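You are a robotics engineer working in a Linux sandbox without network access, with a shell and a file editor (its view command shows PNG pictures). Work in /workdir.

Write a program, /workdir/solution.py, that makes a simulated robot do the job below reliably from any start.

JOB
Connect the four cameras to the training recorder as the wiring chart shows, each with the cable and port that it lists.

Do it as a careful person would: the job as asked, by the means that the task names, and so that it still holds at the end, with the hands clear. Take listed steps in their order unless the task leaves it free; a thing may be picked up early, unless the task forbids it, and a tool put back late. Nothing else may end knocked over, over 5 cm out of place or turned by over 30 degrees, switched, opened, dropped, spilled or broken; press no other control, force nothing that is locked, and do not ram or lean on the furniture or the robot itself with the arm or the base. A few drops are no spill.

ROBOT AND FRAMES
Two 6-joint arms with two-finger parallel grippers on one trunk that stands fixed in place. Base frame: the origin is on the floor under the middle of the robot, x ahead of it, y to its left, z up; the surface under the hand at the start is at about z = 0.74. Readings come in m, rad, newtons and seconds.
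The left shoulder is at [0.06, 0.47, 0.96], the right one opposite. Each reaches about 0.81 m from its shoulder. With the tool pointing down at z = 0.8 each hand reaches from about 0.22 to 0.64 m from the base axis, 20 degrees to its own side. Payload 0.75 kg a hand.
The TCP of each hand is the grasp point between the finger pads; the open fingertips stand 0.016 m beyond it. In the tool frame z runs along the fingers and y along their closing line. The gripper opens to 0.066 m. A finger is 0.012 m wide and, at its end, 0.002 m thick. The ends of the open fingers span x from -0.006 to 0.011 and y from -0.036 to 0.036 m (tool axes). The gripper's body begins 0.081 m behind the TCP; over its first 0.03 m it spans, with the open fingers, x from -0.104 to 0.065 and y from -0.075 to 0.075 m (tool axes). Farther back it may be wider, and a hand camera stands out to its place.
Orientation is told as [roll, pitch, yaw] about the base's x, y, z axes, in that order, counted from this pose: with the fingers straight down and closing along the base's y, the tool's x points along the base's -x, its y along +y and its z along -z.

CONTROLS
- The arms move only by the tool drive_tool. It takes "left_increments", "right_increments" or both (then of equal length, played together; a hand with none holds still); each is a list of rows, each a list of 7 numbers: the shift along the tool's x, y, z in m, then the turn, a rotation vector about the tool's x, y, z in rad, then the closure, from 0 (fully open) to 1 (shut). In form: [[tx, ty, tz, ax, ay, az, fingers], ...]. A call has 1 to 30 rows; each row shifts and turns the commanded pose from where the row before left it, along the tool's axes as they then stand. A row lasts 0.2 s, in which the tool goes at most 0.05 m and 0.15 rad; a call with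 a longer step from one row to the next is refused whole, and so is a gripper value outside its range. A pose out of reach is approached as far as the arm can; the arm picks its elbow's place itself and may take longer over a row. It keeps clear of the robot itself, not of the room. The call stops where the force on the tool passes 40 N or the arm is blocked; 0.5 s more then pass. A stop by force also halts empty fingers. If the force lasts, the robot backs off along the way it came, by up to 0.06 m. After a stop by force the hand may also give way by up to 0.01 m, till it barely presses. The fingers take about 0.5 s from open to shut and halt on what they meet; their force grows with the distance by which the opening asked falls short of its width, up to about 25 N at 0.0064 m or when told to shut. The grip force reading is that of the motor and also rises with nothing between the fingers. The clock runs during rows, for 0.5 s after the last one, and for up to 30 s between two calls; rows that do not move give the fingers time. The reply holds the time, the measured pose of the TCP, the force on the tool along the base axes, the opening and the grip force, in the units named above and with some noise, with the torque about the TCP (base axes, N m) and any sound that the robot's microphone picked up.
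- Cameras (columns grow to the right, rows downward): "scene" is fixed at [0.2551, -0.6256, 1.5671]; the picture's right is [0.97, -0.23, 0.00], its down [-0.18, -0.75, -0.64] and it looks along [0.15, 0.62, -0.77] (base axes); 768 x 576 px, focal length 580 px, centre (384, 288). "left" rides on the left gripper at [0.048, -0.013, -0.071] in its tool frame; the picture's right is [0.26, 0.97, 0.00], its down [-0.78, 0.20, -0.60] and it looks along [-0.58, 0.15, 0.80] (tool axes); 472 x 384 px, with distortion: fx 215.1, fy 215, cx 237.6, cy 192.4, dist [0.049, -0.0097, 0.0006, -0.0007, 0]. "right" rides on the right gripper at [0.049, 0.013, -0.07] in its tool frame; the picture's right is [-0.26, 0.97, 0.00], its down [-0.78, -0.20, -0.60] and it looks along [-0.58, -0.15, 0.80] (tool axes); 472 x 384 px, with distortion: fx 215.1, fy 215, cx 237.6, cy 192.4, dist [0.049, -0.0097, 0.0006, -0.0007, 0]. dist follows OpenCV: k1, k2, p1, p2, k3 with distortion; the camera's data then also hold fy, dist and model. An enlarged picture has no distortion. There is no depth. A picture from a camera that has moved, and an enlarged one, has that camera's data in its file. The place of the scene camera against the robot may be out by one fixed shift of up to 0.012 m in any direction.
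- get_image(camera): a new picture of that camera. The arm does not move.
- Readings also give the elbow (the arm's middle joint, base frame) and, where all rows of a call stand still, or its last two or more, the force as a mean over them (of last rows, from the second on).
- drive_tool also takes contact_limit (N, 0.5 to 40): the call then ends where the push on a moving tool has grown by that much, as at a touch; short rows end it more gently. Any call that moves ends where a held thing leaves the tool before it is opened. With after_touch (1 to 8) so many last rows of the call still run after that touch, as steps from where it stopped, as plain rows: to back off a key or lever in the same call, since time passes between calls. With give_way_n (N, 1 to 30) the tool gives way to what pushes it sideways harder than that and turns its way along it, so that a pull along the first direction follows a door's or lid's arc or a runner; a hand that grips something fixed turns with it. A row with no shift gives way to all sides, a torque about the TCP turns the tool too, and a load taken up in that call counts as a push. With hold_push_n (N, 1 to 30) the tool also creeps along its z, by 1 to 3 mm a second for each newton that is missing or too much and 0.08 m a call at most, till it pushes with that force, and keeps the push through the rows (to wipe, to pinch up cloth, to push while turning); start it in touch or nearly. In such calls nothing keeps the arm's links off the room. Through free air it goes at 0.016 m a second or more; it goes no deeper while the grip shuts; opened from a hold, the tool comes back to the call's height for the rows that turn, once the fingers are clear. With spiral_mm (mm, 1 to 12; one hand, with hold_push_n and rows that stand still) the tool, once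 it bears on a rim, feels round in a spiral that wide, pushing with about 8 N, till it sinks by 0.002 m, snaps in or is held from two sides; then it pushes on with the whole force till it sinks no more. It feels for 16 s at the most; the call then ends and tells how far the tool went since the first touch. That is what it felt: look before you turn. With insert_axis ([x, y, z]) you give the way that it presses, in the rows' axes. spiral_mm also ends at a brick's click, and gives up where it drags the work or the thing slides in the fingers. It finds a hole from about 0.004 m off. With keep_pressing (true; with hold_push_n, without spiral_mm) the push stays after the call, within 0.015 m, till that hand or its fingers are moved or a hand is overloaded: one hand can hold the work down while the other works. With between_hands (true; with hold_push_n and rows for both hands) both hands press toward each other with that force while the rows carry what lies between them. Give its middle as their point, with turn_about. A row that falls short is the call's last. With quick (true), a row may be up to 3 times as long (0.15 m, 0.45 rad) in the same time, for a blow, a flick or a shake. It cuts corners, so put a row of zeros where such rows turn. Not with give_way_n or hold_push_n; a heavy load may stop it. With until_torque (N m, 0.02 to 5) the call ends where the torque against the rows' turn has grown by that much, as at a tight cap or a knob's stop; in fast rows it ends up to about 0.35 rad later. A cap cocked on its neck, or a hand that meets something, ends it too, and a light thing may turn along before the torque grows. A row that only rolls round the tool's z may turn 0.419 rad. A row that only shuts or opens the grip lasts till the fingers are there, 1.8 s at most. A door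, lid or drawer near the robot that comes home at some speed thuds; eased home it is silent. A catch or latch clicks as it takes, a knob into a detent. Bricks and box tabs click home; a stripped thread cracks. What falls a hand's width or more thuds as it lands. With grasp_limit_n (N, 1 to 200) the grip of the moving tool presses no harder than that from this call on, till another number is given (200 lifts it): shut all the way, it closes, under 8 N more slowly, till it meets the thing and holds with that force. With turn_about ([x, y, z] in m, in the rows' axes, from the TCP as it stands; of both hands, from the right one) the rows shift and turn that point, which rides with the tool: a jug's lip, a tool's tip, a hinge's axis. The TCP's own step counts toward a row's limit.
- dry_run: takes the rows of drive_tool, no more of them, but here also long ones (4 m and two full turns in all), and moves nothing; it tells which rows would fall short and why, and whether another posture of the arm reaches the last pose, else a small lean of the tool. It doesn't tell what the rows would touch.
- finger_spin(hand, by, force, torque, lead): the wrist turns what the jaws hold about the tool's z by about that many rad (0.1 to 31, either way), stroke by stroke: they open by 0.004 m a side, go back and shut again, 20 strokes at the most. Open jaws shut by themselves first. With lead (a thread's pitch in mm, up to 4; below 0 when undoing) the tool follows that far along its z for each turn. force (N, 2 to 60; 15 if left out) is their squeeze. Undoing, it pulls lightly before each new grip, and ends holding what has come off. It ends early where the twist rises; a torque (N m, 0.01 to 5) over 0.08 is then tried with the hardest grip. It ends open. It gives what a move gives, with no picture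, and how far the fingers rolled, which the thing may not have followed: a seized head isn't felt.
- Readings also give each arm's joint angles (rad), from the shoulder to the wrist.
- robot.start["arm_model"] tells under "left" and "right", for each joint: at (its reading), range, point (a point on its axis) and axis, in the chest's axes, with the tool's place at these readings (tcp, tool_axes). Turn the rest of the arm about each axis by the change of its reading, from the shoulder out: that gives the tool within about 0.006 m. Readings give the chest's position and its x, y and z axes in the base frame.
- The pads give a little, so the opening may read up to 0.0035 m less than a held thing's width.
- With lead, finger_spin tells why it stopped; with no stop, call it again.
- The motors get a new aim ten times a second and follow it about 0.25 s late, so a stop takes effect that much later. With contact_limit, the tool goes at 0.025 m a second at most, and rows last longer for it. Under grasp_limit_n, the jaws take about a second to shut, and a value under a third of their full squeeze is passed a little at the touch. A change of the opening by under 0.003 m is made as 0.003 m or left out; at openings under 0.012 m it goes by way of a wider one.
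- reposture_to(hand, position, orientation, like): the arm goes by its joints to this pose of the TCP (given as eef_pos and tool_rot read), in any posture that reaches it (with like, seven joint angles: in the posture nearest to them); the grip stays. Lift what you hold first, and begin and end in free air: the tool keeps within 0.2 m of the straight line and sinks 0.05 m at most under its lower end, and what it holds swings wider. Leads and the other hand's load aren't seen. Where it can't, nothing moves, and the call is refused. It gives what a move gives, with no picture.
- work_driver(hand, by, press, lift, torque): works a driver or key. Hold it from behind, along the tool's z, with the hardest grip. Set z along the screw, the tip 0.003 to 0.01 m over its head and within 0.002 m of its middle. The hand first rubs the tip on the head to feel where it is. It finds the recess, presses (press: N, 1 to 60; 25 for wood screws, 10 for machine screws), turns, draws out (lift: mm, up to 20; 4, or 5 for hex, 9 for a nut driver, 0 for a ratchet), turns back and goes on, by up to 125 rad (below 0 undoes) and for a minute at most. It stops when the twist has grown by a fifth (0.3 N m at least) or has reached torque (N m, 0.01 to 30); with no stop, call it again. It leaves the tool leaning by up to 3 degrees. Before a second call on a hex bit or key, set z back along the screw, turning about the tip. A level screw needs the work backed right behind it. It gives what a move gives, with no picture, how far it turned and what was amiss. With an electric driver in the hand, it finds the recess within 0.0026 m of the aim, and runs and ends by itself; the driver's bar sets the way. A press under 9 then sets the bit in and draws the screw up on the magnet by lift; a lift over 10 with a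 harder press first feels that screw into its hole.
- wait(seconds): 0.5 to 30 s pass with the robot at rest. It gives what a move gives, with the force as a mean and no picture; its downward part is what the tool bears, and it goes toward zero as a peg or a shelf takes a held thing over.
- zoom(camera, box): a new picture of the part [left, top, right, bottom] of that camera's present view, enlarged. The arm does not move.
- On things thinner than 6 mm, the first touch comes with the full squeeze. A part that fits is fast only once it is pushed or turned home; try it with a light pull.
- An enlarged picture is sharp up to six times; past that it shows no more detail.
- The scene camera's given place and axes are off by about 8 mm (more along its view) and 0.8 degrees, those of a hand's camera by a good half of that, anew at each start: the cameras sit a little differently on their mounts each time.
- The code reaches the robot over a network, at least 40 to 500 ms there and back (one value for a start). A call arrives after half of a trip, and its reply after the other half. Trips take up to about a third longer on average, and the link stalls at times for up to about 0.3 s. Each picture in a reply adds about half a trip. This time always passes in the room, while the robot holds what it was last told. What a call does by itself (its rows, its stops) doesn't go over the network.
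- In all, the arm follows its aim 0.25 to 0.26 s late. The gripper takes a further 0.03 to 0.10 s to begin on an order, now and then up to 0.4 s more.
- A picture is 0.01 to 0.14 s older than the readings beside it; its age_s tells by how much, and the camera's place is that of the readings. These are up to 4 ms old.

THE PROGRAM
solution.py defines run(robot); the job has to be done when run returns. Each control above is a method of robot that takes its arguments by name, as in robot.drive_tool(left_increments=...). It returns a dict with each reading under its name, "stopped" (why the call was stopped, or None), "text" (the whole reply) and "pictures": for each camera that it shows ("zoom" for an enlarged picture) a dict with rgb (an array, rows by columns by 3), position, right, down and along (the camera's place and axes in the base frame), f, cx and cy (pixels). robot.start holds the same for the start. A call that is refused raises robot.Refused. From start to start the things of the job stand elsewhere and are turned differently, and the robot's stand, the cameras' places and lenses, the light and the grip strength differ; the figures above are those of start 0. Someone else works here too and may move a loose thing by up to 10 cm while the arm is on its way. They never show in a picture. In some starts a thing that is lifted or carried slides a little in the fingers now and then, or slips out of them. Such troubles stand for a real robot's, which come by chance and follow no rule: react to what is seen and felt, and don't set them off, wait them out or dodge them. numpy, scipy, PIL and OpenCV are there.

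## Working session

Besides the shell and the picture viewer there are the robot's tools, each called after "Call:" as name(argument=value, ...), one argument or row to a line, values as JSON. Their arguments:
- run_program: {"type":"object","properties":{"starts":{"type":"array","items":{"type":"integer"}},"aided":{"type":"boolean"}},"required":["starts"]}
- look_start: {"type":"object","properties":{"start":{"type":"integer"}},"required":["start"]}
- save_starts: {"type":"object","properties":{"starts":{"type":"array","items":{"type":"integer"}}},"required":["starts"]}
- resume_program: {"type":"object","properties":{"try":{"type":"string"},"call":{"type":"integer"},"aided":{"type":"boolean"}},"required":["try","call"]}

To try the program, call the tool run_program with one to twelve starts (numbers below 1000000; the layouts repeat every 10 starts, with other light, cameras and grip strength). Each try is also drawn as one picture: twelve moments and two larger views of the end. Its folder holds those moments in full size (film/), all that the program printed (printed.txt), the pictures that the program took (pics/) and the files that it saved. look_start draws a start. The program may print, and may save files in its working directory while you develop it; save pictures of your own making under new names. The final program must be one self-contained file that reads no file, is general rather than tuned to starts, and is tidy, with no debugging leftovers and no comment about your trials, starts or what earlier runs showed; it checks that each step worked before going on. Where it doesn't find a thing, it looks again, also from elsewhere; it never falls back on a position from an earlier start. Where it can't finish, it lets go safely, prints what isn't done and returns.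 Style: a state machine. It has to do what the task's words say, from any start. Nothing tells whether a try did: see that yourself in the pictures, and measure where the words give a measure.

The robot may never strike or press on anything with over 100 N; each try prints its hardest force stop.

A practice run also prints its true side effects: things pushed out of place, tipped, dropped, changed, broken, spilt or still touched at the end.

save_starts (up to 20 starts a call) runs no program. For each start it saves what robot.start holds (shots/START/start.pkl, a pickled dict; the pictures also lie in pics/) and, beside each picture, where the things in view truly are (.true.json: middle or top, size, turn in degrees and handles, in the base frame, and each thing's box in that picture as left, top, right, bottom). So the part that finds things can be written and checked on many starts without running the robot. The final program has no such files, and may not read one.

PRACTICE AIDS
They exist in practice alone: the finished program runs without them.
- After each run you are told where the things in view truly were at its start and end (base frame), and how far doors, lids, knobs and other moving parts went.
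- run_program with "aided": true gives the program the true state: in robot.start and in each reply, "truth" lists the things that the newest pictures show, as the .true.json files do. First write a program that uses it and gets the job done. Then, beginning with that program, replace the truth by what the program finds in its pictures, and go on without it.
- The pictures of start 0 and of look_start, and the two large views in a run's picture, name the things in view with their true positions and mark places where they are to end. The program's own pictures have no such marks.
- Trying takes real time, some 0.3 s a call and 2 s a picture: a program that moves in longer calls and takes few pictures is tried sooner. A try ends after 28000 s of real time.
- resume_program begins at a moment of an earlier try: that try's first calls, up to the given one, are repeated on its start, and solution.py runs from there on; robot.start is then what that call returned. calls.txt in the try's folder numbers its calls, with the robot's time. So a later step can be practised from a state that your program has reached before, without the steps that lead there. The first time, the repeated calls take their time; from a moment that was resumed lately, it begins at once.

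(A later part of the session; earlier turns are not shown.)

```bash
cd /workdir && sed -n 1,360p src/60_job.py
```

```text
# ---------------------------------------------------------------- the job

CABLE_COUNT = 4
MOST_PICKS, MOST_TUCKS = 110, 8
MOST_GAP = 3 * MM
CARRY_Z = TABLE_Z + 0.085
LIGHT_PINCH = 3
LOOKOUTS = ((0.49, 0.3), (0.49, 0.04), (0.49, -0.3), (0.49, -0.1), (0.52, 0.2), (0.53, 0.37),
            (0.52, -0.2), (0.53, -0.37), (0.55, 0.01))
WAGGING = (0.02, 0.045, 0, -0.045, -0.02, 0.02, 0.045, 0, -0.045, 0)


class Job:
    """The state machine: each state is a method that returns the next one, or None at the end."""

    def __init__(self, robot):
        readings = dict(robot.start)
        self.hands = [Hand(robot, side, readings) for side in ('left', 'right')]
        self.hand = self.hands[0]
        self.cables, self.sockets, self.sights, self.views = [], [], [], []
        self.lookouts = list(LOOKOUTS)
        self.pick = self.seen = self.held = self.target = None
        self.picks_left, self.tucks_left, self.tries_left = MOST_PICKS, MOST_TUCKS, 0
        self.face_depth, self.leaning = 0.0, None

    def run(self):
        state = self.calibrate
        while state:
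            checkpoint(self, state)  #D
            state = state()

    # ------------------------------------------------------------ helpers

    def park(self, hand):
        return hand.go(tool_pose([0.27, 0.4 * hand.sign, 1.08]))

    def use(self, hand):
        if hand is not self.hand:
            self.park(self.hand)
        self.hand = hand
        return hand

    def plan(self, sightings):
        return [pick for sighting in sightings for pick in plan_picks(sighting, self.hands, self.views)]

    @property
    def devices(self):
        return [box for socket in self.sockets if socket.pose for box in socket.boxes]

    @property
    def bench_middle(self):
        """The middle of the free bench before the devices."""
        return np.array([np.mean([socket.pose.t[0] for socket in self.sockets if socket.pose]) - 0.17, 0, TABLE_Z])

    def note_sockets(self, view, seen, shift, angle):
        """Add what a picture shows of the sockets, to within so much (m, rad), to what is known."""
        for socket, pose in seen.items():
            socket.pose = socket.pose or pose
            self.sights.append(Sight(self.hand, view, socket, pose, shift, angle))
        if seen:
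            reconcile(self.hands, self.sights)
        self.note_obstacles()

    def note_obstacles(self):
        for hand in self.hands:
            hand.obstacles = [STAND] + self.devices

    @property
    def tip(self):
        """The held plug's tip in the socket's frame: depth, aside and up, in mm."""
        return (self.target.inverse @ self.hand.pose @ self.held)(NOSE_TIP) / MM

    @property
    def depth(self):
        """How far the tip is past the face as that was felt, in mm."""
        return self.tip[0] - self.face_depth

    @property
    def snapped(self):
        """Whether the plug has been heard to go home."""
        return 'snap' in self.hand.heard or 'click' in self.hand.heard

    def aimed(self, depth, aside, up):
        """The tool's pose that puts the tip there."""
        return at_socket(self.target, self.held, depth * MM, aside * MM, up * MM)

    def push(self, poses, inward, upward=0.0):
        """Follow the poses with the tip pushing (N); False if the arm was stopped."""
        return self.hand.follow(poses, self.target.R @ [inward, 0, upward], self.held(NOSE_TIP), 0) is not None

    def shove(self, way, limit, done):
        """Wag the plug inward (way 1) or outward (-1) until done(), with more force, up to limit(), where it stalls."""
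        force = 5
        for _ in range(20):
            if done() or force > limit():
                break
            depth, aside, up = self.tip
            self.push([self.aimed(depth + way * 0.45 * (k + 1), aside, up) @ Pose(R=turn(Z * wag * 0.6))
                       for k, wag in enumerate(WAGGING[:5] + (0,))], way * force)
            dbg('shove', way * force, np.round(self.tip, 1), np.round(self.target.step_to(self.hand.pose @ self.held)[3:] / DEG, 1), self.hand.readings[self.hand.side + '_ft_force'])  #D
            force += 1 if way * (self.tip[0] - depth) > 1.6 else 4
        self.hand.relax()
        return done()

    def well_held(self):
        """Whether the fingers hold the boot squarely by its sides, so that it can be plugged in."""
        offset = self.pick.grip.held.step_to(self.held)
        return (abs(self.hand.width - BOOT_WIDTH + MM) < 1.3 * MM and abs(offset[3]) < 5 * DEG and offset[2] > -4 * MM
                and self.pick.grip.tilt == self.pick.final.tilt and insertion_cost(self.hand, self.pick.socket, self.held) < np.inf)

    def fit_held(self, view, least_share, wide=False):
        """Measure how the plug sits between the fingers; True if it shows there."""
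        model = plug_model(self.pick.cable, view.near_finger)
        starts = [np.zeros(6)]
        if wide:
            starts += [np.r_[x * MM, 0, z * MM, 0, pitch, 0] for x, z, pitch in lattice([-5, 0, 5], [0, -4], [-0.25, 0, 0.25, 0.5])]
            starts += [np.r_[0, 0, 0, roll, 0, 0] for roll in (-0.75, -0.4, 0.4, 0.75, 1.57)]
            starts += [self.held.step_to(self.pick.grip.tool.inverse)]
        fit = max((fit_edges(view, model, view.tool @ self.held.nudged(start), [3 * MM] * 3 + [0.08, 0.15, 0.08],
                             (14, 10, 7, 5, 3, 2, 2)) for start in starts), key=lambda fit: fit.count)
        dbg('held', fit.count, round(fit.share, 2), fmt(self.pick.grip.held.inverse @ view.tool.inverse @ fit.pose), 'w', self.hand.width)  #D
        shot(view, 'held', fit.pose)  #D
        if fit.share < 0.7 and not wide:
            return self.fit_held(view, least_share, True)
        if fit.share < least_share or fit.count < 40:
            return False
        self.held = view.tool.inverse @ fit.pose
        return True

    def measure_loose(self, rough, zoom, shift, span):
        """Measure the picked cable's plug near a rough pose, and note its roll. Gives the picture, the pose that
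        the plug would have if it lay flat at its height, and its pitch; None if it does not show."""
        cable = self.pick.cable
        view = self.hand.look(rough(BOOT_MIDDLE), zoom)
        fit = fit_plug(view, cable, rough, shift, span, self.seen)
        dbg('lying' if zoom < 3 else 'high', fit.count, round(fit.share, 2), fmt(fit.pose))  #D
        shot(view, 'lying' if zoom < 3 else 'high', fit.pose)  #D
        if fit.share < 0.4:
            return None
        self.seen, cable.roll = fit.pose, roll_of(fit.pose)
        flat = level(fit.pose(BOOT_MIDDLE) - Z * rise_for(cable.roll), fit.pose.heading) @ Pose(-BOOT_MIDDLE)
        return view, flat, np.clip(-fit.pose.R[2, 0], -0.3, 0.3)

    def fit_lying(self, shift, span):
        """Measure the plug just below the fingers anew; the picture, or None if it does not show."""
        pick, measured = self.pick, self.measure_loose(self.pick.plug, 2.8, shift, span)
        if measured is None:
            return None
        view, flat, pitch = measured
        pick.sighting.pose = flat
        pick.plug = flat @ pitched(pitch) if can_take(self.hand, flat @ pitched(pitch), pick.grip, 0) else flat
        return view

    def look_down(self, hand, point):
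        """A picture of the bench around a point, from high above it; None if the hand does not get there."""
        lean = np.arctan2(max(0.08 - point[1] * hand.sign, -0.02), 0.4)
        self.use(hand).open_to(FULL_OPENING, 0)
        if not hand.go(hand.vantage(point - Y * hand.sign * 0.05, 0.42, 10 * DEG, 0, lean + 7 * DEG)):
            return None
        return hand.look(point + X * 0.03, 2.0)

    def pinch_cable(self, cable, spot, grip):
        """Come down on a stretch of cable in steps, finding it anew, and pinch it.
        Gives its pose and the tool's, or None if the fingers do not hold it."""
        hand = self.hand
        spot, over, down = (spot @ Pose(BOOT_MIDDLE), *(Pose(-BOOT_MIDDLE) @ grip.placed(opening) for opening in (0.02, 4 * MM)))
        for height, reach in ((0.05, 0.015), (0.018, 0.007)):
            hand.open_to(0.02 if height < 0.03 else FULL_OPENING, 0)
            if not hand.go((spot @ over).shifted(Z * height)):
                return None
            view = hand.look(spot.t, 2.4)
            spot = find_cable(view, cable, spot, reach)
            shot(view, 'tug', *[spot @ Pose(-BOOT_MIDDLE)] if spot else [])  #D
            if spot is None:
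                return None
        tool = spot @ over
        hand.place(tool.shifted(Z * 0.011), 1.5 * MM, 2)
        hand.place(tool.shifted(-Z * 2 * MM), 2 * MM, 2)
        if grip.roll:
            tool = spot @ down
            hand.follow([tool.shifted(-Z * 2 * MM)], -Z * 3, rest=0)
        hand.pinch()
        dbg('tug width', hand.width, hand.readings[hand.side + '_grip_force'], np.round(hand.pose.step_to(tool) * 1e3, 1))  #D
        return (spot, tool) if 1.5 * MM < hand.width < 9 * MM else None

    def open_gently(self):
        """Open the fingers in small steps, so that they push no other cable aside, and raise them."""
        if self.hand.width < 0.022:
            self.hand.open_to(0.018)
            self.hand.open_to(0.024)
        self.hand.glide(self.hand.pose.shifted(Z * 0.02))

    def leave(self):
        """Let go and take the fingers out from among the cables."""
        self.open_gently()
        self.hand.glide(backed(self.hand.pose, 0.03), 0.02)

    def set_down(self, places, takers):
        """Bring the plug down at the best of the places, if possible rolled back toward lying flat, and where it suits
        one of the takers, each a hand with a grip. Gives the place, and whether it got there."""
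        hand = self.hand
        roll = 0 if self.pick.tail else self.pick.grip.held.step_to(self.held)[3]
        best = np.clip(roll, -35 * DEG, 35 * DEG) * (abs(roll) < 60 * DEG)
        ways = sorted(((cost + 3 * abs(mended - best) + 9 * (not wanted), place, mended, wanted) for cost, place in places
                       for mended in {best, 0} for wanted in (takers, [])), key=lambda way: way[0])
        place, mended = next(((place, mended) for _, place, mended, wanted in ways
                              if can_leave(hand, self.held @ rolled(mended - roll), place, wanted)), (self.pick.plug, 0))
        say('lay down', 'back' if place is self.pick.plug else '', fmt(place), 'mend', round(mended / DEG))  #D
        tool = (place @ (self.held @ rolled(mended - roll)).inverse).shifted(Z * (MM + 8 * MM * abs(mended)))
        return place, hand.go(tool.shifted(Z * 0.02), CARRY_Z - 0.02) and hand.glide(tool, 6 * MM)

    # ------------------------------------------------------------ getting to know the place

    def calibrate(self):
        self.park(self.hands[1])
        for hand in self.hands:
            self.use(hand).open_to(FULL_OPENING)
            for x, y, z in ((0.33, 0.12, 0.93), (0.3, 0.25, 0.88), (0.33, 0.04, 0.88), (0.3, 0.4, 0.9)):
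                if hand.go(tool_pose([x, y * hand.sign, z], 0, -12 * DEG)) and hand.calibrate():
                    break
            dbg('calibrated', hand.side, fmt(hand.offset), hand.white)  #D
        return self.read_chart

    def read_chart(self):
        """Both hands look at the chart; its level bars also tell how each is twisted."""
        rows = []
        for hand in self.hands[::-1]:
            self.use(hand)
            for y, z in ((0, 0.995), (0, 0.95), (0, 1.05), (0.1, 1.0), (-0.1, 1.0), (0, 0.9), (0, 1.12)):
                if not hand.go(hand.vantage(np.array([0.7, y, z]), 0.48, 88 * DEG)):
                    continue
                seen, slants = chart_rows(hand.look(np.array([0.7, y, z - 0.04]), 1.5))
                rows += [row for row in seen if all(abs(wrap(row[1] - known[1])) > 10 * DEG for known in rows)]
                dbg('chart', hand.side, np.array([row[1] for row in seen]) / DEG, np.array(slants) / DEG)  #D
                if len(slants) > 1:
                    tool, J = hand.chain.forward(hand.joints)
                    hand.bias[5] -= np.median(slants) * (J[3:, 5] @ tool.R[:, 2])
                    if len(rows) >= CABLE_COUNT:
                        break
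        self.cables = [Cable(row, [other[1] for other in rows]) for row in rows]
        self.sockets = [socket for cable in self.cables for socket in cable.sockets]
        return self.find_devices if len(rows) > 1 else self.finish

    def find_devices(self):
        """Look along the bench until every socket has shown."""
        while self.lookouts and not all(socket.pose for socket in self.sockets):
            point = np.array([*self.lookouts.pop(0), SOCKET_Z + 0.01])
            hand = self.use(self.hands[int(point[1] < 0)])
            if not hand.go(hand.vantage(point, 0.34, 57 * DEG)):
                continue
            for aside in (Y * 0.08, -Y * 0.08):
                view = hand.look(point + aside, 2.4)
                faces = [Pose(point + aside + X * depth) for depth in (-0.05, 0, 0.05)]
                seen = identify_sockets(view, self.sockets, faces, (0.16, 0.05))
                dbg('far', point[1], [socket.name for socket in seen])  #D
                self.note_sockets(view, seen, 12 * MM, 4 * DEG)
        return self.measure_sockets

    def measure_sockets(self):
        """Each hand looks closely, from two sides, at the cameras' sockets and the recorder's ports on its side."""
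        wanted = [socket for socket in self.sockets if socket.pose and not socket.measured]
        for hand in self.hands[::-1]:
            looked = set()
            for socket in sorted(wanted, key=lambda s: -s.pose.t[1] * hand.sign):
                for wish in (20, -20) if socket.pose.t[1] * hand.sign > -0.1 else ():
                    for pose in islice(hand.close_vantages(socket.pose.t, wish * hand.sign), 0, 9, 3):
                        if (socket, wish) in looked or not self.use(hand).go(pose):
                            continue
                        view = hand.look(socket.pose(Z * (-0.008 if socket.framed else 0.012)), 2.3)
                        seen = identify_sockets(view, self.sockets, [socket.pose], (0.06, 0.035))
                        dbg('near', hand.side, [(s.name, fmt(p)) for s, p in seen.items()])  #D
                        self.note_sockets(view, seen, 0.7 * MM, 0.6 * DEG)
                        for other in seen:
                            other.measured = True
                            looked.add((other, wish))
        dbg('sockets', [(s.name, fmt(s.pose)) for s in self.sockets if s.pose])  #D
        for socket in self.sockets:
            socket.pose = socket.pose if socket.measured else None
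        self.sights = [sight for sight in self.sights if sight.socket.measured]
        if self.lookouts and not all(socket.measured for socket in self.sockets):
            return self.find_devices
        return self.sort_out if any(socket.measured for socket in self.sockets) else self.finish

    def sort_out(self):
        """See how the cables lie, and give each socket its turn."""
        self.note_obstacles()
        views = list(filter(None, (self.look_down(hand, self.bench_middle + Y * 0.34 * hand.sign) for hand in self.hands[::-1])))
        for k, view in enumerate(views): shot(view, f'sort{k}')  #D
        for place, socket in enumerate(in_turn(views, self.cables)):
            socket.turn = place
        say('order', VARIANT, [s.cable.name[0].upper() + 'cp'[s.framed] for s in sorted(self.sockets, key=lambda s: s.turn)])  #D
        return self.survey

    # ------------------------------------------------------------ fetching a plug

    def survey(self):
        """Look over the bench and choose the next plug."""
        cables = [cable for cable in self.cables if cable.open_sockets]
        if self.hand.readings['time_s'] > globals().get('TIME_CAP', 1400): return self.finish  #D
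        if not cables or self.picks_left <= 0:
            return self.check_stand
        self.picks_left -= 1
        self.note_obstacles()
        due = [cable.open_sockets[0] for cable in cables]
        due = [socket for socket in due if socket.begun] or [min(due, key=lambda socket: socket.turn)]
        self.views, picks, own = [], [], self.hand.sign
        for x, y in ((0, 0.11), (0, -0.11), (-0.1, 0), (0.08, 0), (0, 0.34), (-0.1, 0.25), (0, 0.55),
                     (0, -0.34), (-0.1, -0.25), (0, -0.55)):
            point = self.bench_middle + [x, y * own, 0]
            view = self.look_down(self.hands[int(point[1] < 0)] if abs(y) > 0.2 else self.hand, point)
            if view is None:
                continue
            self.views.append(view)
            sightings = [plug for cable in cables for plug in loose_plugs(self.views, cable, self.devices)]
            dbg('survey', self.hand.side, x, y * own, [(s.cable.name, round(s.doubt, 1), *np.round(s.pose.t[:2], 3), round(s.pose.heading / DEG)) for s in sightings])  #D
            shot(self.views[-1], 'survey', *[s.pose for s in sightings])  #D
            picks += self.plan(sightings)
            if len(self.views) > 1 and any(pick.socket in due and pick.doubt < 4 for pick in picks):
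                break
        else:
            picks += self.plan([end for socket in due for end in hidden_ends(self.views, socket.cable)])
            dbg('hidden', sorted({(p.cable.name, *np.round(p.origin[:2], 2)) for p in picks}))  #D
        if not picks:
            self.picks_left -= 10
            return self.inspect
        self.pick = min(picks, key=lambda pick: pick.cost)
        self.tries_left = 3
        return self.tug if self.pick.tail else self.approach

    def approach(self):
        """Hover over the plug, and find it in the closer view; a curl of cable can look like one from afar."""
        pick, hand = self.pick, self.use(self.pick.hand)
        say('pick', pick.socket.name, hand.side, pick.grip.name, f'direct{pick.final.tilt}' if pick.final else f'relay{pick.tail}', np.round(pick.plug.t[:2], 3), round(pick.plug.heading / DEG), round(pick.cost, 1))  #D
        hand.open_to(FULL_OPENING, 0)
        if not hand.go(pick.hover):
            return self.let_go
        view = hand.look(pick.plug(BOOT_MIDDLE), 1.7)
        self.views.append(view)
        sightings = sorted(loose_plugs(self.views, pick.cable, self.devices, pick.plug),
                           key=lambda sighting: np.linalg.norm(sighting.pose.t - pick.plug.t))[:1]
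        shot(view, 'hover', *[s.pose for s in sightings])  #D
        dbg('hover', [round(s.doubt, 1) for s in sightings])  #D
        measured = sightings and self.measure_loose(sightings[0].pose, 4, 5 * MM, 4)
        if not measured:
            pick.cable.mirages.append(pick.origin)
            return self.let_go
        pick.sighting = sightings[0]
        pick.sighting.pose = measured[1]
        return self.choose

    def choose(self):
        """Choose the hand and the grip by what has just been seen of the plug."""
        pick, hand, picks = self.pick, self.hand, self.plan([self.pick.sighting])
        if not picks:
            pick.tail = None
            return self.let_go
        self.pick = min(picks, key=lambda other: other.cost + (7.5 - 2 * self.tries_left) * (other.hand is not hand))
        self.pick.regrips_left, self.tries_left = pick.regrips_left, self.tries_left - 1
```

```bash
cd /workdir && sed -n 360,690p src/60_job.py
```

```text
        self.pick.regrips_left, self.tries_left = pick.regrips_left, self.tries_left - 1
        shift, angle = pick.hover.distance(self.pick.hover)
        if self.pick.tail:
            return self.tug
        if self.pick.hand is not hand or ((angle > 0.7 or shift > 0.08) and self.tries_left > 0):
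            return self.approach if self.tries_left >= 0 else self.let_go
        return self.grasp

    def tug(self):
        """Pinch the cable behind a plug that cannot be taken itself, and draw the plug out along it.
        The pinch is so light that a cable that is fast somewhere slides through it."""
        pick, hand = self.pick, self.use(self.pick.hand)
        say('tug', pick.socket.name, hand.side, pick.tail, pick.grip.name, np.round(pick.plug.t[:2], 3), fmt(pick.spot), round(pick.cost, 1))  #D
        pinched = self.pinch_cable(pick.cable, pick.spot, pick.grip)
        if pinched is None:
            return self.let_go
        spot, tool = pinched
        pick.socket.begun = True
        self.held = tool.inverse @ spot @ Pose(X * pick.tail * 0.01 - CONE_END)
        hand.glide(tool.shifted(Z * 6 * MM))
        pick.cable.roll = np.clip(pick.cable.roll, -60 * DEG, 60 * DEG)
        hand.pinch(LIGHT_PINCH)
        way = [tool.shifted(Z * 0.008 - spot.R[:, 0] * back) for back in np.arange(0, 0.081, 0.01)]
        hand.move(list(takewhile(hand.can, way)) or way[:1])
        pick.plug = level((hand.pose @ self.held).t, spot.heading)
        return self.lay_down

    def grasp(self):
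        """Come down on the plug in steps, measuring it anew, and pinch it."""
        pick, hand, grip = self.pick, self.hand, self.pick.grip
        dbg('grasp', pick.socket.name, grip.name, fmt(pick.plug))  #D
        if not hand.go(backed(pick.plug @ grip.tool, 0.045)):
            return self.let_go
        planned, view = grip.cost_at(pick.cable.roll), self.fit_lying(0.015, 12)
        if view is None:
            return self.let_go
        if self.tries_left >= 0 and grip.cost_at(pick.cable.roll) > planned + 3:
            hand.glide(backed(hand.pose, 0.04))
            return self.choose
        covered, opening, back = grip.fitted(view, other_things(view, pick.cable, pick.plug), pick.plug)
        tool = grip.placed(opening, back, pick.cable.roll)
        dbg('opening', opening, back, covered)  #D
        hand.open_to(opening, 0)
        if not hand.glide((pick.plug @ tool).shifted(Z * 0.014)) or self.fit_lying(5 * MM, 4) is None:
            return self.let_go
        hand.place((pick.plug @ tool).shifted(Z * 0.011), 1.5 * MM, 2)
        hand.place(pick.plug @ tool, 1.5 * MM, 2)
        dbg('down', np.round(hand.pose.step_to(pick.plug @ tool) * 1e3, 1))  #D
        if hand.pose.distance(pick.plug @ tool)[0] > 4 * MM:
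            hand.glide((pick.plug @ tool).shifted(Z * 7 * MM))
            hand.open_to(grip.span + 3 * MM)
            hand.glide(pick.plug @ tool, 3 * MM)
            hand.relax()
            dbg('down again', np.round(hand.pose.step_to(pick.plug @ tool) * 1e3, 1))  #D
        if grip.roll:
            hand.follow([pick.plug @ grip.placed(BOOT_WIDTH - 3 * MM, back, pick.cable.roll)], -Z * 3, rest=0)
        hand.pinch()
        self.held = grip.held @ Pose(X * back) @ rolled(np.round((pick.cable.roll - grip.roll) / (90 * DEG)) * 90 * DEG)
        return self.lift

    def lift(self):
        """Raise the plug, out from under the stand first, and see how it is held."""
        hand = self.hand
        dbg('width', hand.width)  #D
        if hand.width < 7 * MM:
            return self.let_go
        self.pick.socket.begun = True
        out = X * max(0, STAND_X + 0.03 - (hand.pose @ self.held)(NOSE_TIP)[0])
        hand.move([hand.pose.shifted(out * share + Z * up) for share, up in ((0.5, 0.006), (1, 0.012), (1, 0.025))])
        seen = self.fit_held(hand.look((hand.pose @ self.held)(-X * 8 * MM), 4), 0.45)
        self.tries_left = 4
        if not self.pick.final:
            return self.lay_down
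        return self.carry if seen and self.well_held() else self.regrip

    def regrip(self):
        """Set the plug down and take it anew. One that a twisted cable would roll over stays lightly pinched
        and pressed on the bench while the fingers slide over it."""
        pick, hand = self.pick, self.hand
        pick.regrips_left -= 1
        if pick.regrips_left < 0 or hand.width < BOOT_HEIGHT or (hand.width > BOOT_WIDTH + MM and pick.cable.twisted):
            return self.lay_down
        say('regrip')  #D
        place, reached = self.set_down(nearby_places(pick, self.views), [(hand, pick.final)])
        if not reached:
            return self.let_go
        pick.plug, pick.grip = level(np.r_[(hand.pose @ self.held).t[:2], LYING_Z], place.heading), pick.final
        if not pick.cable.twisted:
            self.open_gently()
            hand.open_to(FULL_OPENING, 0)
            return self.grasp
        hand.pinch(LIGHT_PINCH)
        hand.follow(hand.pose.line_to((pick.plug @ pick.grip.tool).shifted(-Z * MM), 2 * MM, 0.06), -Z * 6, rest=2)
        dbg('slid', np.round(hand.pose.step_to(pick.plug @ pick.grip.tool) / np.repeat([MM, DEG], 3), 1), hand.width)  #D
        hand.relax()
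        hand.pinch()
        self.held = pick.grip.held
        return self.lift

    def lay_down(self):
        """Put the plug where it is easier to take, for this hand or the other."""
        place, _ = self.set_down(resting_places(self.pick, self.views), next_takers(self.pick, self.hands))
        self.pick.cable.laid.append(place.t)
        return self.let_go

    def give_up(self):
        """This hand does not get the plug in as it holds it now."""
        say('give up')  #D
        self.pick.socket.setbacks[self.hand.side] += 1
        return self.lay_down

    def let_go(self):
        """Leave the plug; a way that has left it where it was will not be the first choice again."""
        say('let go')  #D
        self.pick.cable.tried.append((self.pick.origin, self.pick.tail))
        self.leave()
        return self.survey

    # ------------------------------------------------------------ plugging in

    def carry(self):
        hand = self.hand
        self.target = self.pick.socket.pose
        if hand.go(at_socket(self.target, self.held, -0.04, 0, 0.01), CARRY_Z):
            return self.align
        return self.give_up

    def align(self):
        """Close in on the socket, low and a little to its side so that the camera sees both it and the plug."""
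        hand, socket = self.hand, self.pick.socket
        self.tries_left -= 1
        for gap, aside in ((26, 6), (11, 4)):
            if not hand.glide(self.aimed(-gap, -aside * hand.sign, -3)):
                return self.give_up
            view = hand.look(((hand.pose @ self.held).t + self.target.t) / 2, 3.4)
            if hand.width < 7 * MM:
                return self.let_go
            if gap > 20 and not self.fit_held(view, 0.55):
                return self.give_up
            if gap > 20 and not self.well_held():
                return self.regrip
            plug = view.tool @ self.held
            hidden = view.fingers | grow(view.mask(plug(NOSE), plug(BOOT)) | view.coloured & (view.saturation > 0.3), 3)
            places = match_sockets(view, self.target, socket.framed, hidden, [(gap / 2 + 2) * MM] * 2)
            fit = fit_edges(view, socket_model(socket.framed, hidden), places[0][1],
                            [8 * MM] * 3 + [0.015] * 3, (6, 4, 3, 2)) if places else Fit(self.target)
            dbg('socket', places and round(places[0][0], 2), fit.count, round(fit.share, 2), fmt(fit.pose), 'tip', np.round((fit.pose.inverse @ plug)(NOSE_TIP) * 1e3, 1))  #D
            shot(view, 'align', plug, socket=fit.pose)  #D
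            if fit.share > 0.6:
                self.note_sockets(view, {socket: fit.pose}, 0.4 * MM, 10 * DEG)
                self.target = Pose(self.sights[-1].pose.t, socket.pose.R)
            elif gap > 20:
                return self.align if self.tries_left > 0 else self.give_up
        return self.enter

    def enter(self):
        """Touch the face just above the socket, and wag the tip down over it until it slips in."""
        hand = self.hand
        hand.heard, self.face_depth = '', 0.0
        hand.move([self.aimed(-8, 0, 6.5), self.aimed(-5.5, 0, 5.5), self.aimed(-3, 0, 4.5)])
        trace = [self.tip]  #D
        if hand.follow([self.aimed(-0.5, 0, 4), self.aimed(1.2, 0, 3.5)], rest=0) is None:
            return self.withdraw
        trace += [self.tip]  #D
        self.push([self.aimed(1.2, 0, 3.5)], 2.5)
        trace += [self.tip]  #D
        self.face_depth = np.clip(self.tip[0], -1.5, 2.8)
        for goal in (-0.3, -0.3, -1.3, 1.2):
            depth, aside, up = self.tip
            if depth > self.face_depth + (1.8 if up < 2.5 else 4):
                break
            self.push([self.aimed(self.face_depth + 1.2 * share, aside * (1 - share), up + (goal - up) * share)
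                       @ Pose(R=turn(Z * wag)) for share, wag in zip(np.linspace(0.1, 1, 10), WAGGING)],
                      2.5, np.clip(goal - up, -0.5, 0.5))
            trace += [self.tip]  #D
        dbg('enter', *np.round(trace, 1))  #D
        return self.seat

    def seat(self):
        """Push straight on until the latch is heard or the plug is all the way in; hard only where it is well in."""
        def limit():
            return np.clip(3 * self.depth, 8, 30) if self.depth < full + 0.5 else 16 * (self.depth < full + 9)

        full = SEATED_DEPTH / MM
        if self.shove(1, limit, lambda: self.snapped):
            self.shove(1, lambda: 13, lambda: self.depth > full - 0.8)
        elif self.depth < full - 0.8 or np.abs(self.tip[1:]).max() > 2.5:
            return self.withdraw
        depth, aside, up = self.tip
        self.push([self.aimed(depth + step, aside, up) for step in (1, 2)], 8)
        dbg('pressed', np.round(self.tip, 1))  #D
        self.hand.relax()
        return self.release

    def withdraw(self):
        """Draw the plug back for another try. One that sticks in the socket is let go and looked at."""
        hand = self.hand
        say('not home', np.round(self.tip, 1))  #D
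        shot(hand.look(self.target.t, 4), 'stuck', hand.pose @ self.held, socket=self.target)  #D
        if not self.shove(-1, lambda: 30, lambda: self.depth < 2):
            self.tries_left -= 1
            return self.seat if self.tries_left > 0 else self.release
        hand.follow(hand.pose.line_to(self.aimed(-12, *self.tip[1:]), 4 * MM, 0.1), rest=3)
        if hand.width < BOOT_HEIGHT - MM:
            return self.release
        return self.align if self.tries_left > 0 else self.give_up

    def release(self):
        hand = self.hand
        say('home', self.pick.socket.name, np.round(self.tip, 1), 'face', round(self.face_depth, 1))  #D
        hand.open_to(0.024)
        hand.follow(hand.pose.line_to(backed(hand.pose, 0.03), 0.01, 0.1) + [backed(hand.pose, 0.05), backed(hand.pose, 0.07)])
        hand.open_to(FULL_OPENING)
        return self.verify

    def verify(self):
        """See how the plug stands in its socket."""
        socket = self.pick.socket
        plug = standing_plug(self.hand.look(socket.pose(BOOT_MIDDLE), 2.8), socket)
        if not plug: say('not seen')  #D
        socket.filled, socket.proud = self.snapped or bool(plug), bool(plug) and socket.gap_to(plug) > MOST_GAP
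        if socket.filled:
            socket.cable.laid, socket.cable.roll = [], 0.0
        return self.press_home if socket.proud and self.picks_left > 0 else self.survey

    def press_home(self):
        """Pinch a plug that stands proud of its socket, to push it in."""
        socket = next(socket for socket in self.sockets if socket.proud)
        say('proud', socket.name)  #D
        self.picks_left, self.tries_left, socket.filled = self.picks_left - 5, 3, False
        self.note_obstacles()
        ways, socket.filled, socket.proud = inserters(socket, self.hands), True, False
        if not ways:
            return self.survey
        hand, grip = min(ways, key=ways.get)
        self.use(hand).open_to(FULL_OPENING, 0)
        plug = hand.go(backed(socket.pose @ grip.tool, 0.05)) and standing_plug(hand.look(socket.pose(BOOT_MIDDLE), 2.8), socket)
        if not plug or socket.gap_to(plug) < MOST_GAP:
            return self.survey
        plug, socket.filled = Pose(plug.t, socket.pose.R), False
        self.pick = Pick(Sighting(socket.cable, plug, [], 0), socket, hand, grip, plug, 0, 0, grip)
        self.target, self.held, self.face_depth, hand.heard = plug @ Pose(X * socket.gap_to(plug)), grip.held, 0.0, ''
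        hand.open_to(0.026)
        for distance in (0.015, 0):
            hand.place(backed(plug @ grip.tool, distance), 1.5 * MM, 2)
        hand.pinch()
        return self.seat

    # ------------------------------------------------------------ ending

    def check_stand(self):
        """Look back along the foot of the stand for a loop of cable that leans on it."""
        self.note_obstacles()
        for hand in sorted(self.hands, key=lambda hand: hand is not self.hand):
            point = STAND_FOOT + Y * 0.16 * hand.sign
            poses = (hand.vantage(point, distance, slope * DEG, heading * DEG)
                     for heading, distance, slope in product((180, 160, -160, 140, -140), (0.24, 0.2), (68, 60)))
            self.use(hand).open_to(FULL_OPENING, 0)
            if not any(hand.go(pose) for pose in islice((pose for pose in poses if hand.can(pose, 0.012)), 4)):
                continue
            view = hand.look(point, 1.1)
            shot(view, 'back')  #D
            for cable in self.cables:
                apex = leaning_point(view, cable)
                if apex is not None:
                    self.leaning = cable, apex
                    return self.tuck if self.tucks_left > 0 else self.inspect
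        self.leaning = None
        return self.inspect

    def tuck(self):
        """Draw a leaning loop off the stand by one of its legs, and let it back, low, into the gap underneath."""
        (cable, apex), self.tucks_left = self.leaning, self.tucks_left - 1
        hand = self.hands[int(apex[1] < 0)]
        view = self.look_down(hand, np.array([STAND_X + 0.08, apex[1], TABLE_Z]))
        ways = leg_pinches(view, cable, hand, apex) if view else []
        if not ways:
            return self.check_stand
        _, spot, grip = min(ways, key=lambda way: way[0])
        say('tuck', cable.name, fmt(spot), grip.name)  #D
        shot(view, 'tuck', spot)  #D
        cable.tried.append((spot.t, None))
        pinched = self.pinch_cable(cable, spot, grip)
        if pinched:
            spot, tool = pinched
            away = spot.R[:, 0] * np.sign(spot.R[0, 0])
            dipped = Pose(spot.t + Z * 2 * MM, turn(np.cross(away, Z) * 10 * DEG)) @ tool.shifted(-spot.t)
            hand.relax()
            for backs in ((0.01, 0.02, 0.03, 0.04), np.arange(0.035, -0.001, -0.005)):
                hand.move(list(takewhile(lambda pose: hand.can(pose, 0), (dipped.shifted(away * back) for back in backs))) or [hand.pose])
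        self.leave()
        return self.check_stand

    def inspect(self):
        """See that every plug still stands in its socket, all the way in."""
        plugs, begun = {}, [socket for socket in self.sockets if socket.begun]
        for socket in sorted(begun, key=lambda s: -s.pose.t[1] * self.hand.sign):
            hand = self.hands[int(socket.pose.t[1] < 0)]
            for pose in islice(hand.close_vantages(socket.pose.t), 0, 12, 3):
                if not plugs.get(socket) and self.use(hand).go(pose):
                    hand.open_to(FULL_OPENING)
                    view = hand.look(socket.pose(BOOT_MIDDLE), 2.0)
                    shot(view, 'inspect', socket.pose)  #D
                    plugs = {other: plugs.get(other) or standing_plug(view, other) for other in begun}
        for socket in begun:
            socket.filled = bool(plugs.get(socket))
            socket.proud = socket.filled and socket.gap_to(plugs[socket]) > MOST_GAP
            if not socket.filled: say('unplugged', socket.name)  #D
        if self.picks_left <= 0:
            return self.finish
        if any(socket.proud for socket in begun):
            return self.press_home
        return self.survey if any(cable.open_sockets for cable in self.cables) else self.finish

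    def finish(self):
        for hand in self.hands:
            self.park(hand)
        if len(self.cables) < CABLE_COUNT:
            print(f'Not done: only {len(self.cables)} rows of the chart could be read.')
        for socket in self.sockets:
            if socket.proud or not socket.filled:
                print(f'Not done: {socket.name} is not connected.')
        if self.leaning:
            print(f'Not done: the {self.leaning[0].name} cable may still lean on the stand.')


def run(robot):
    Job(robot).run()
```

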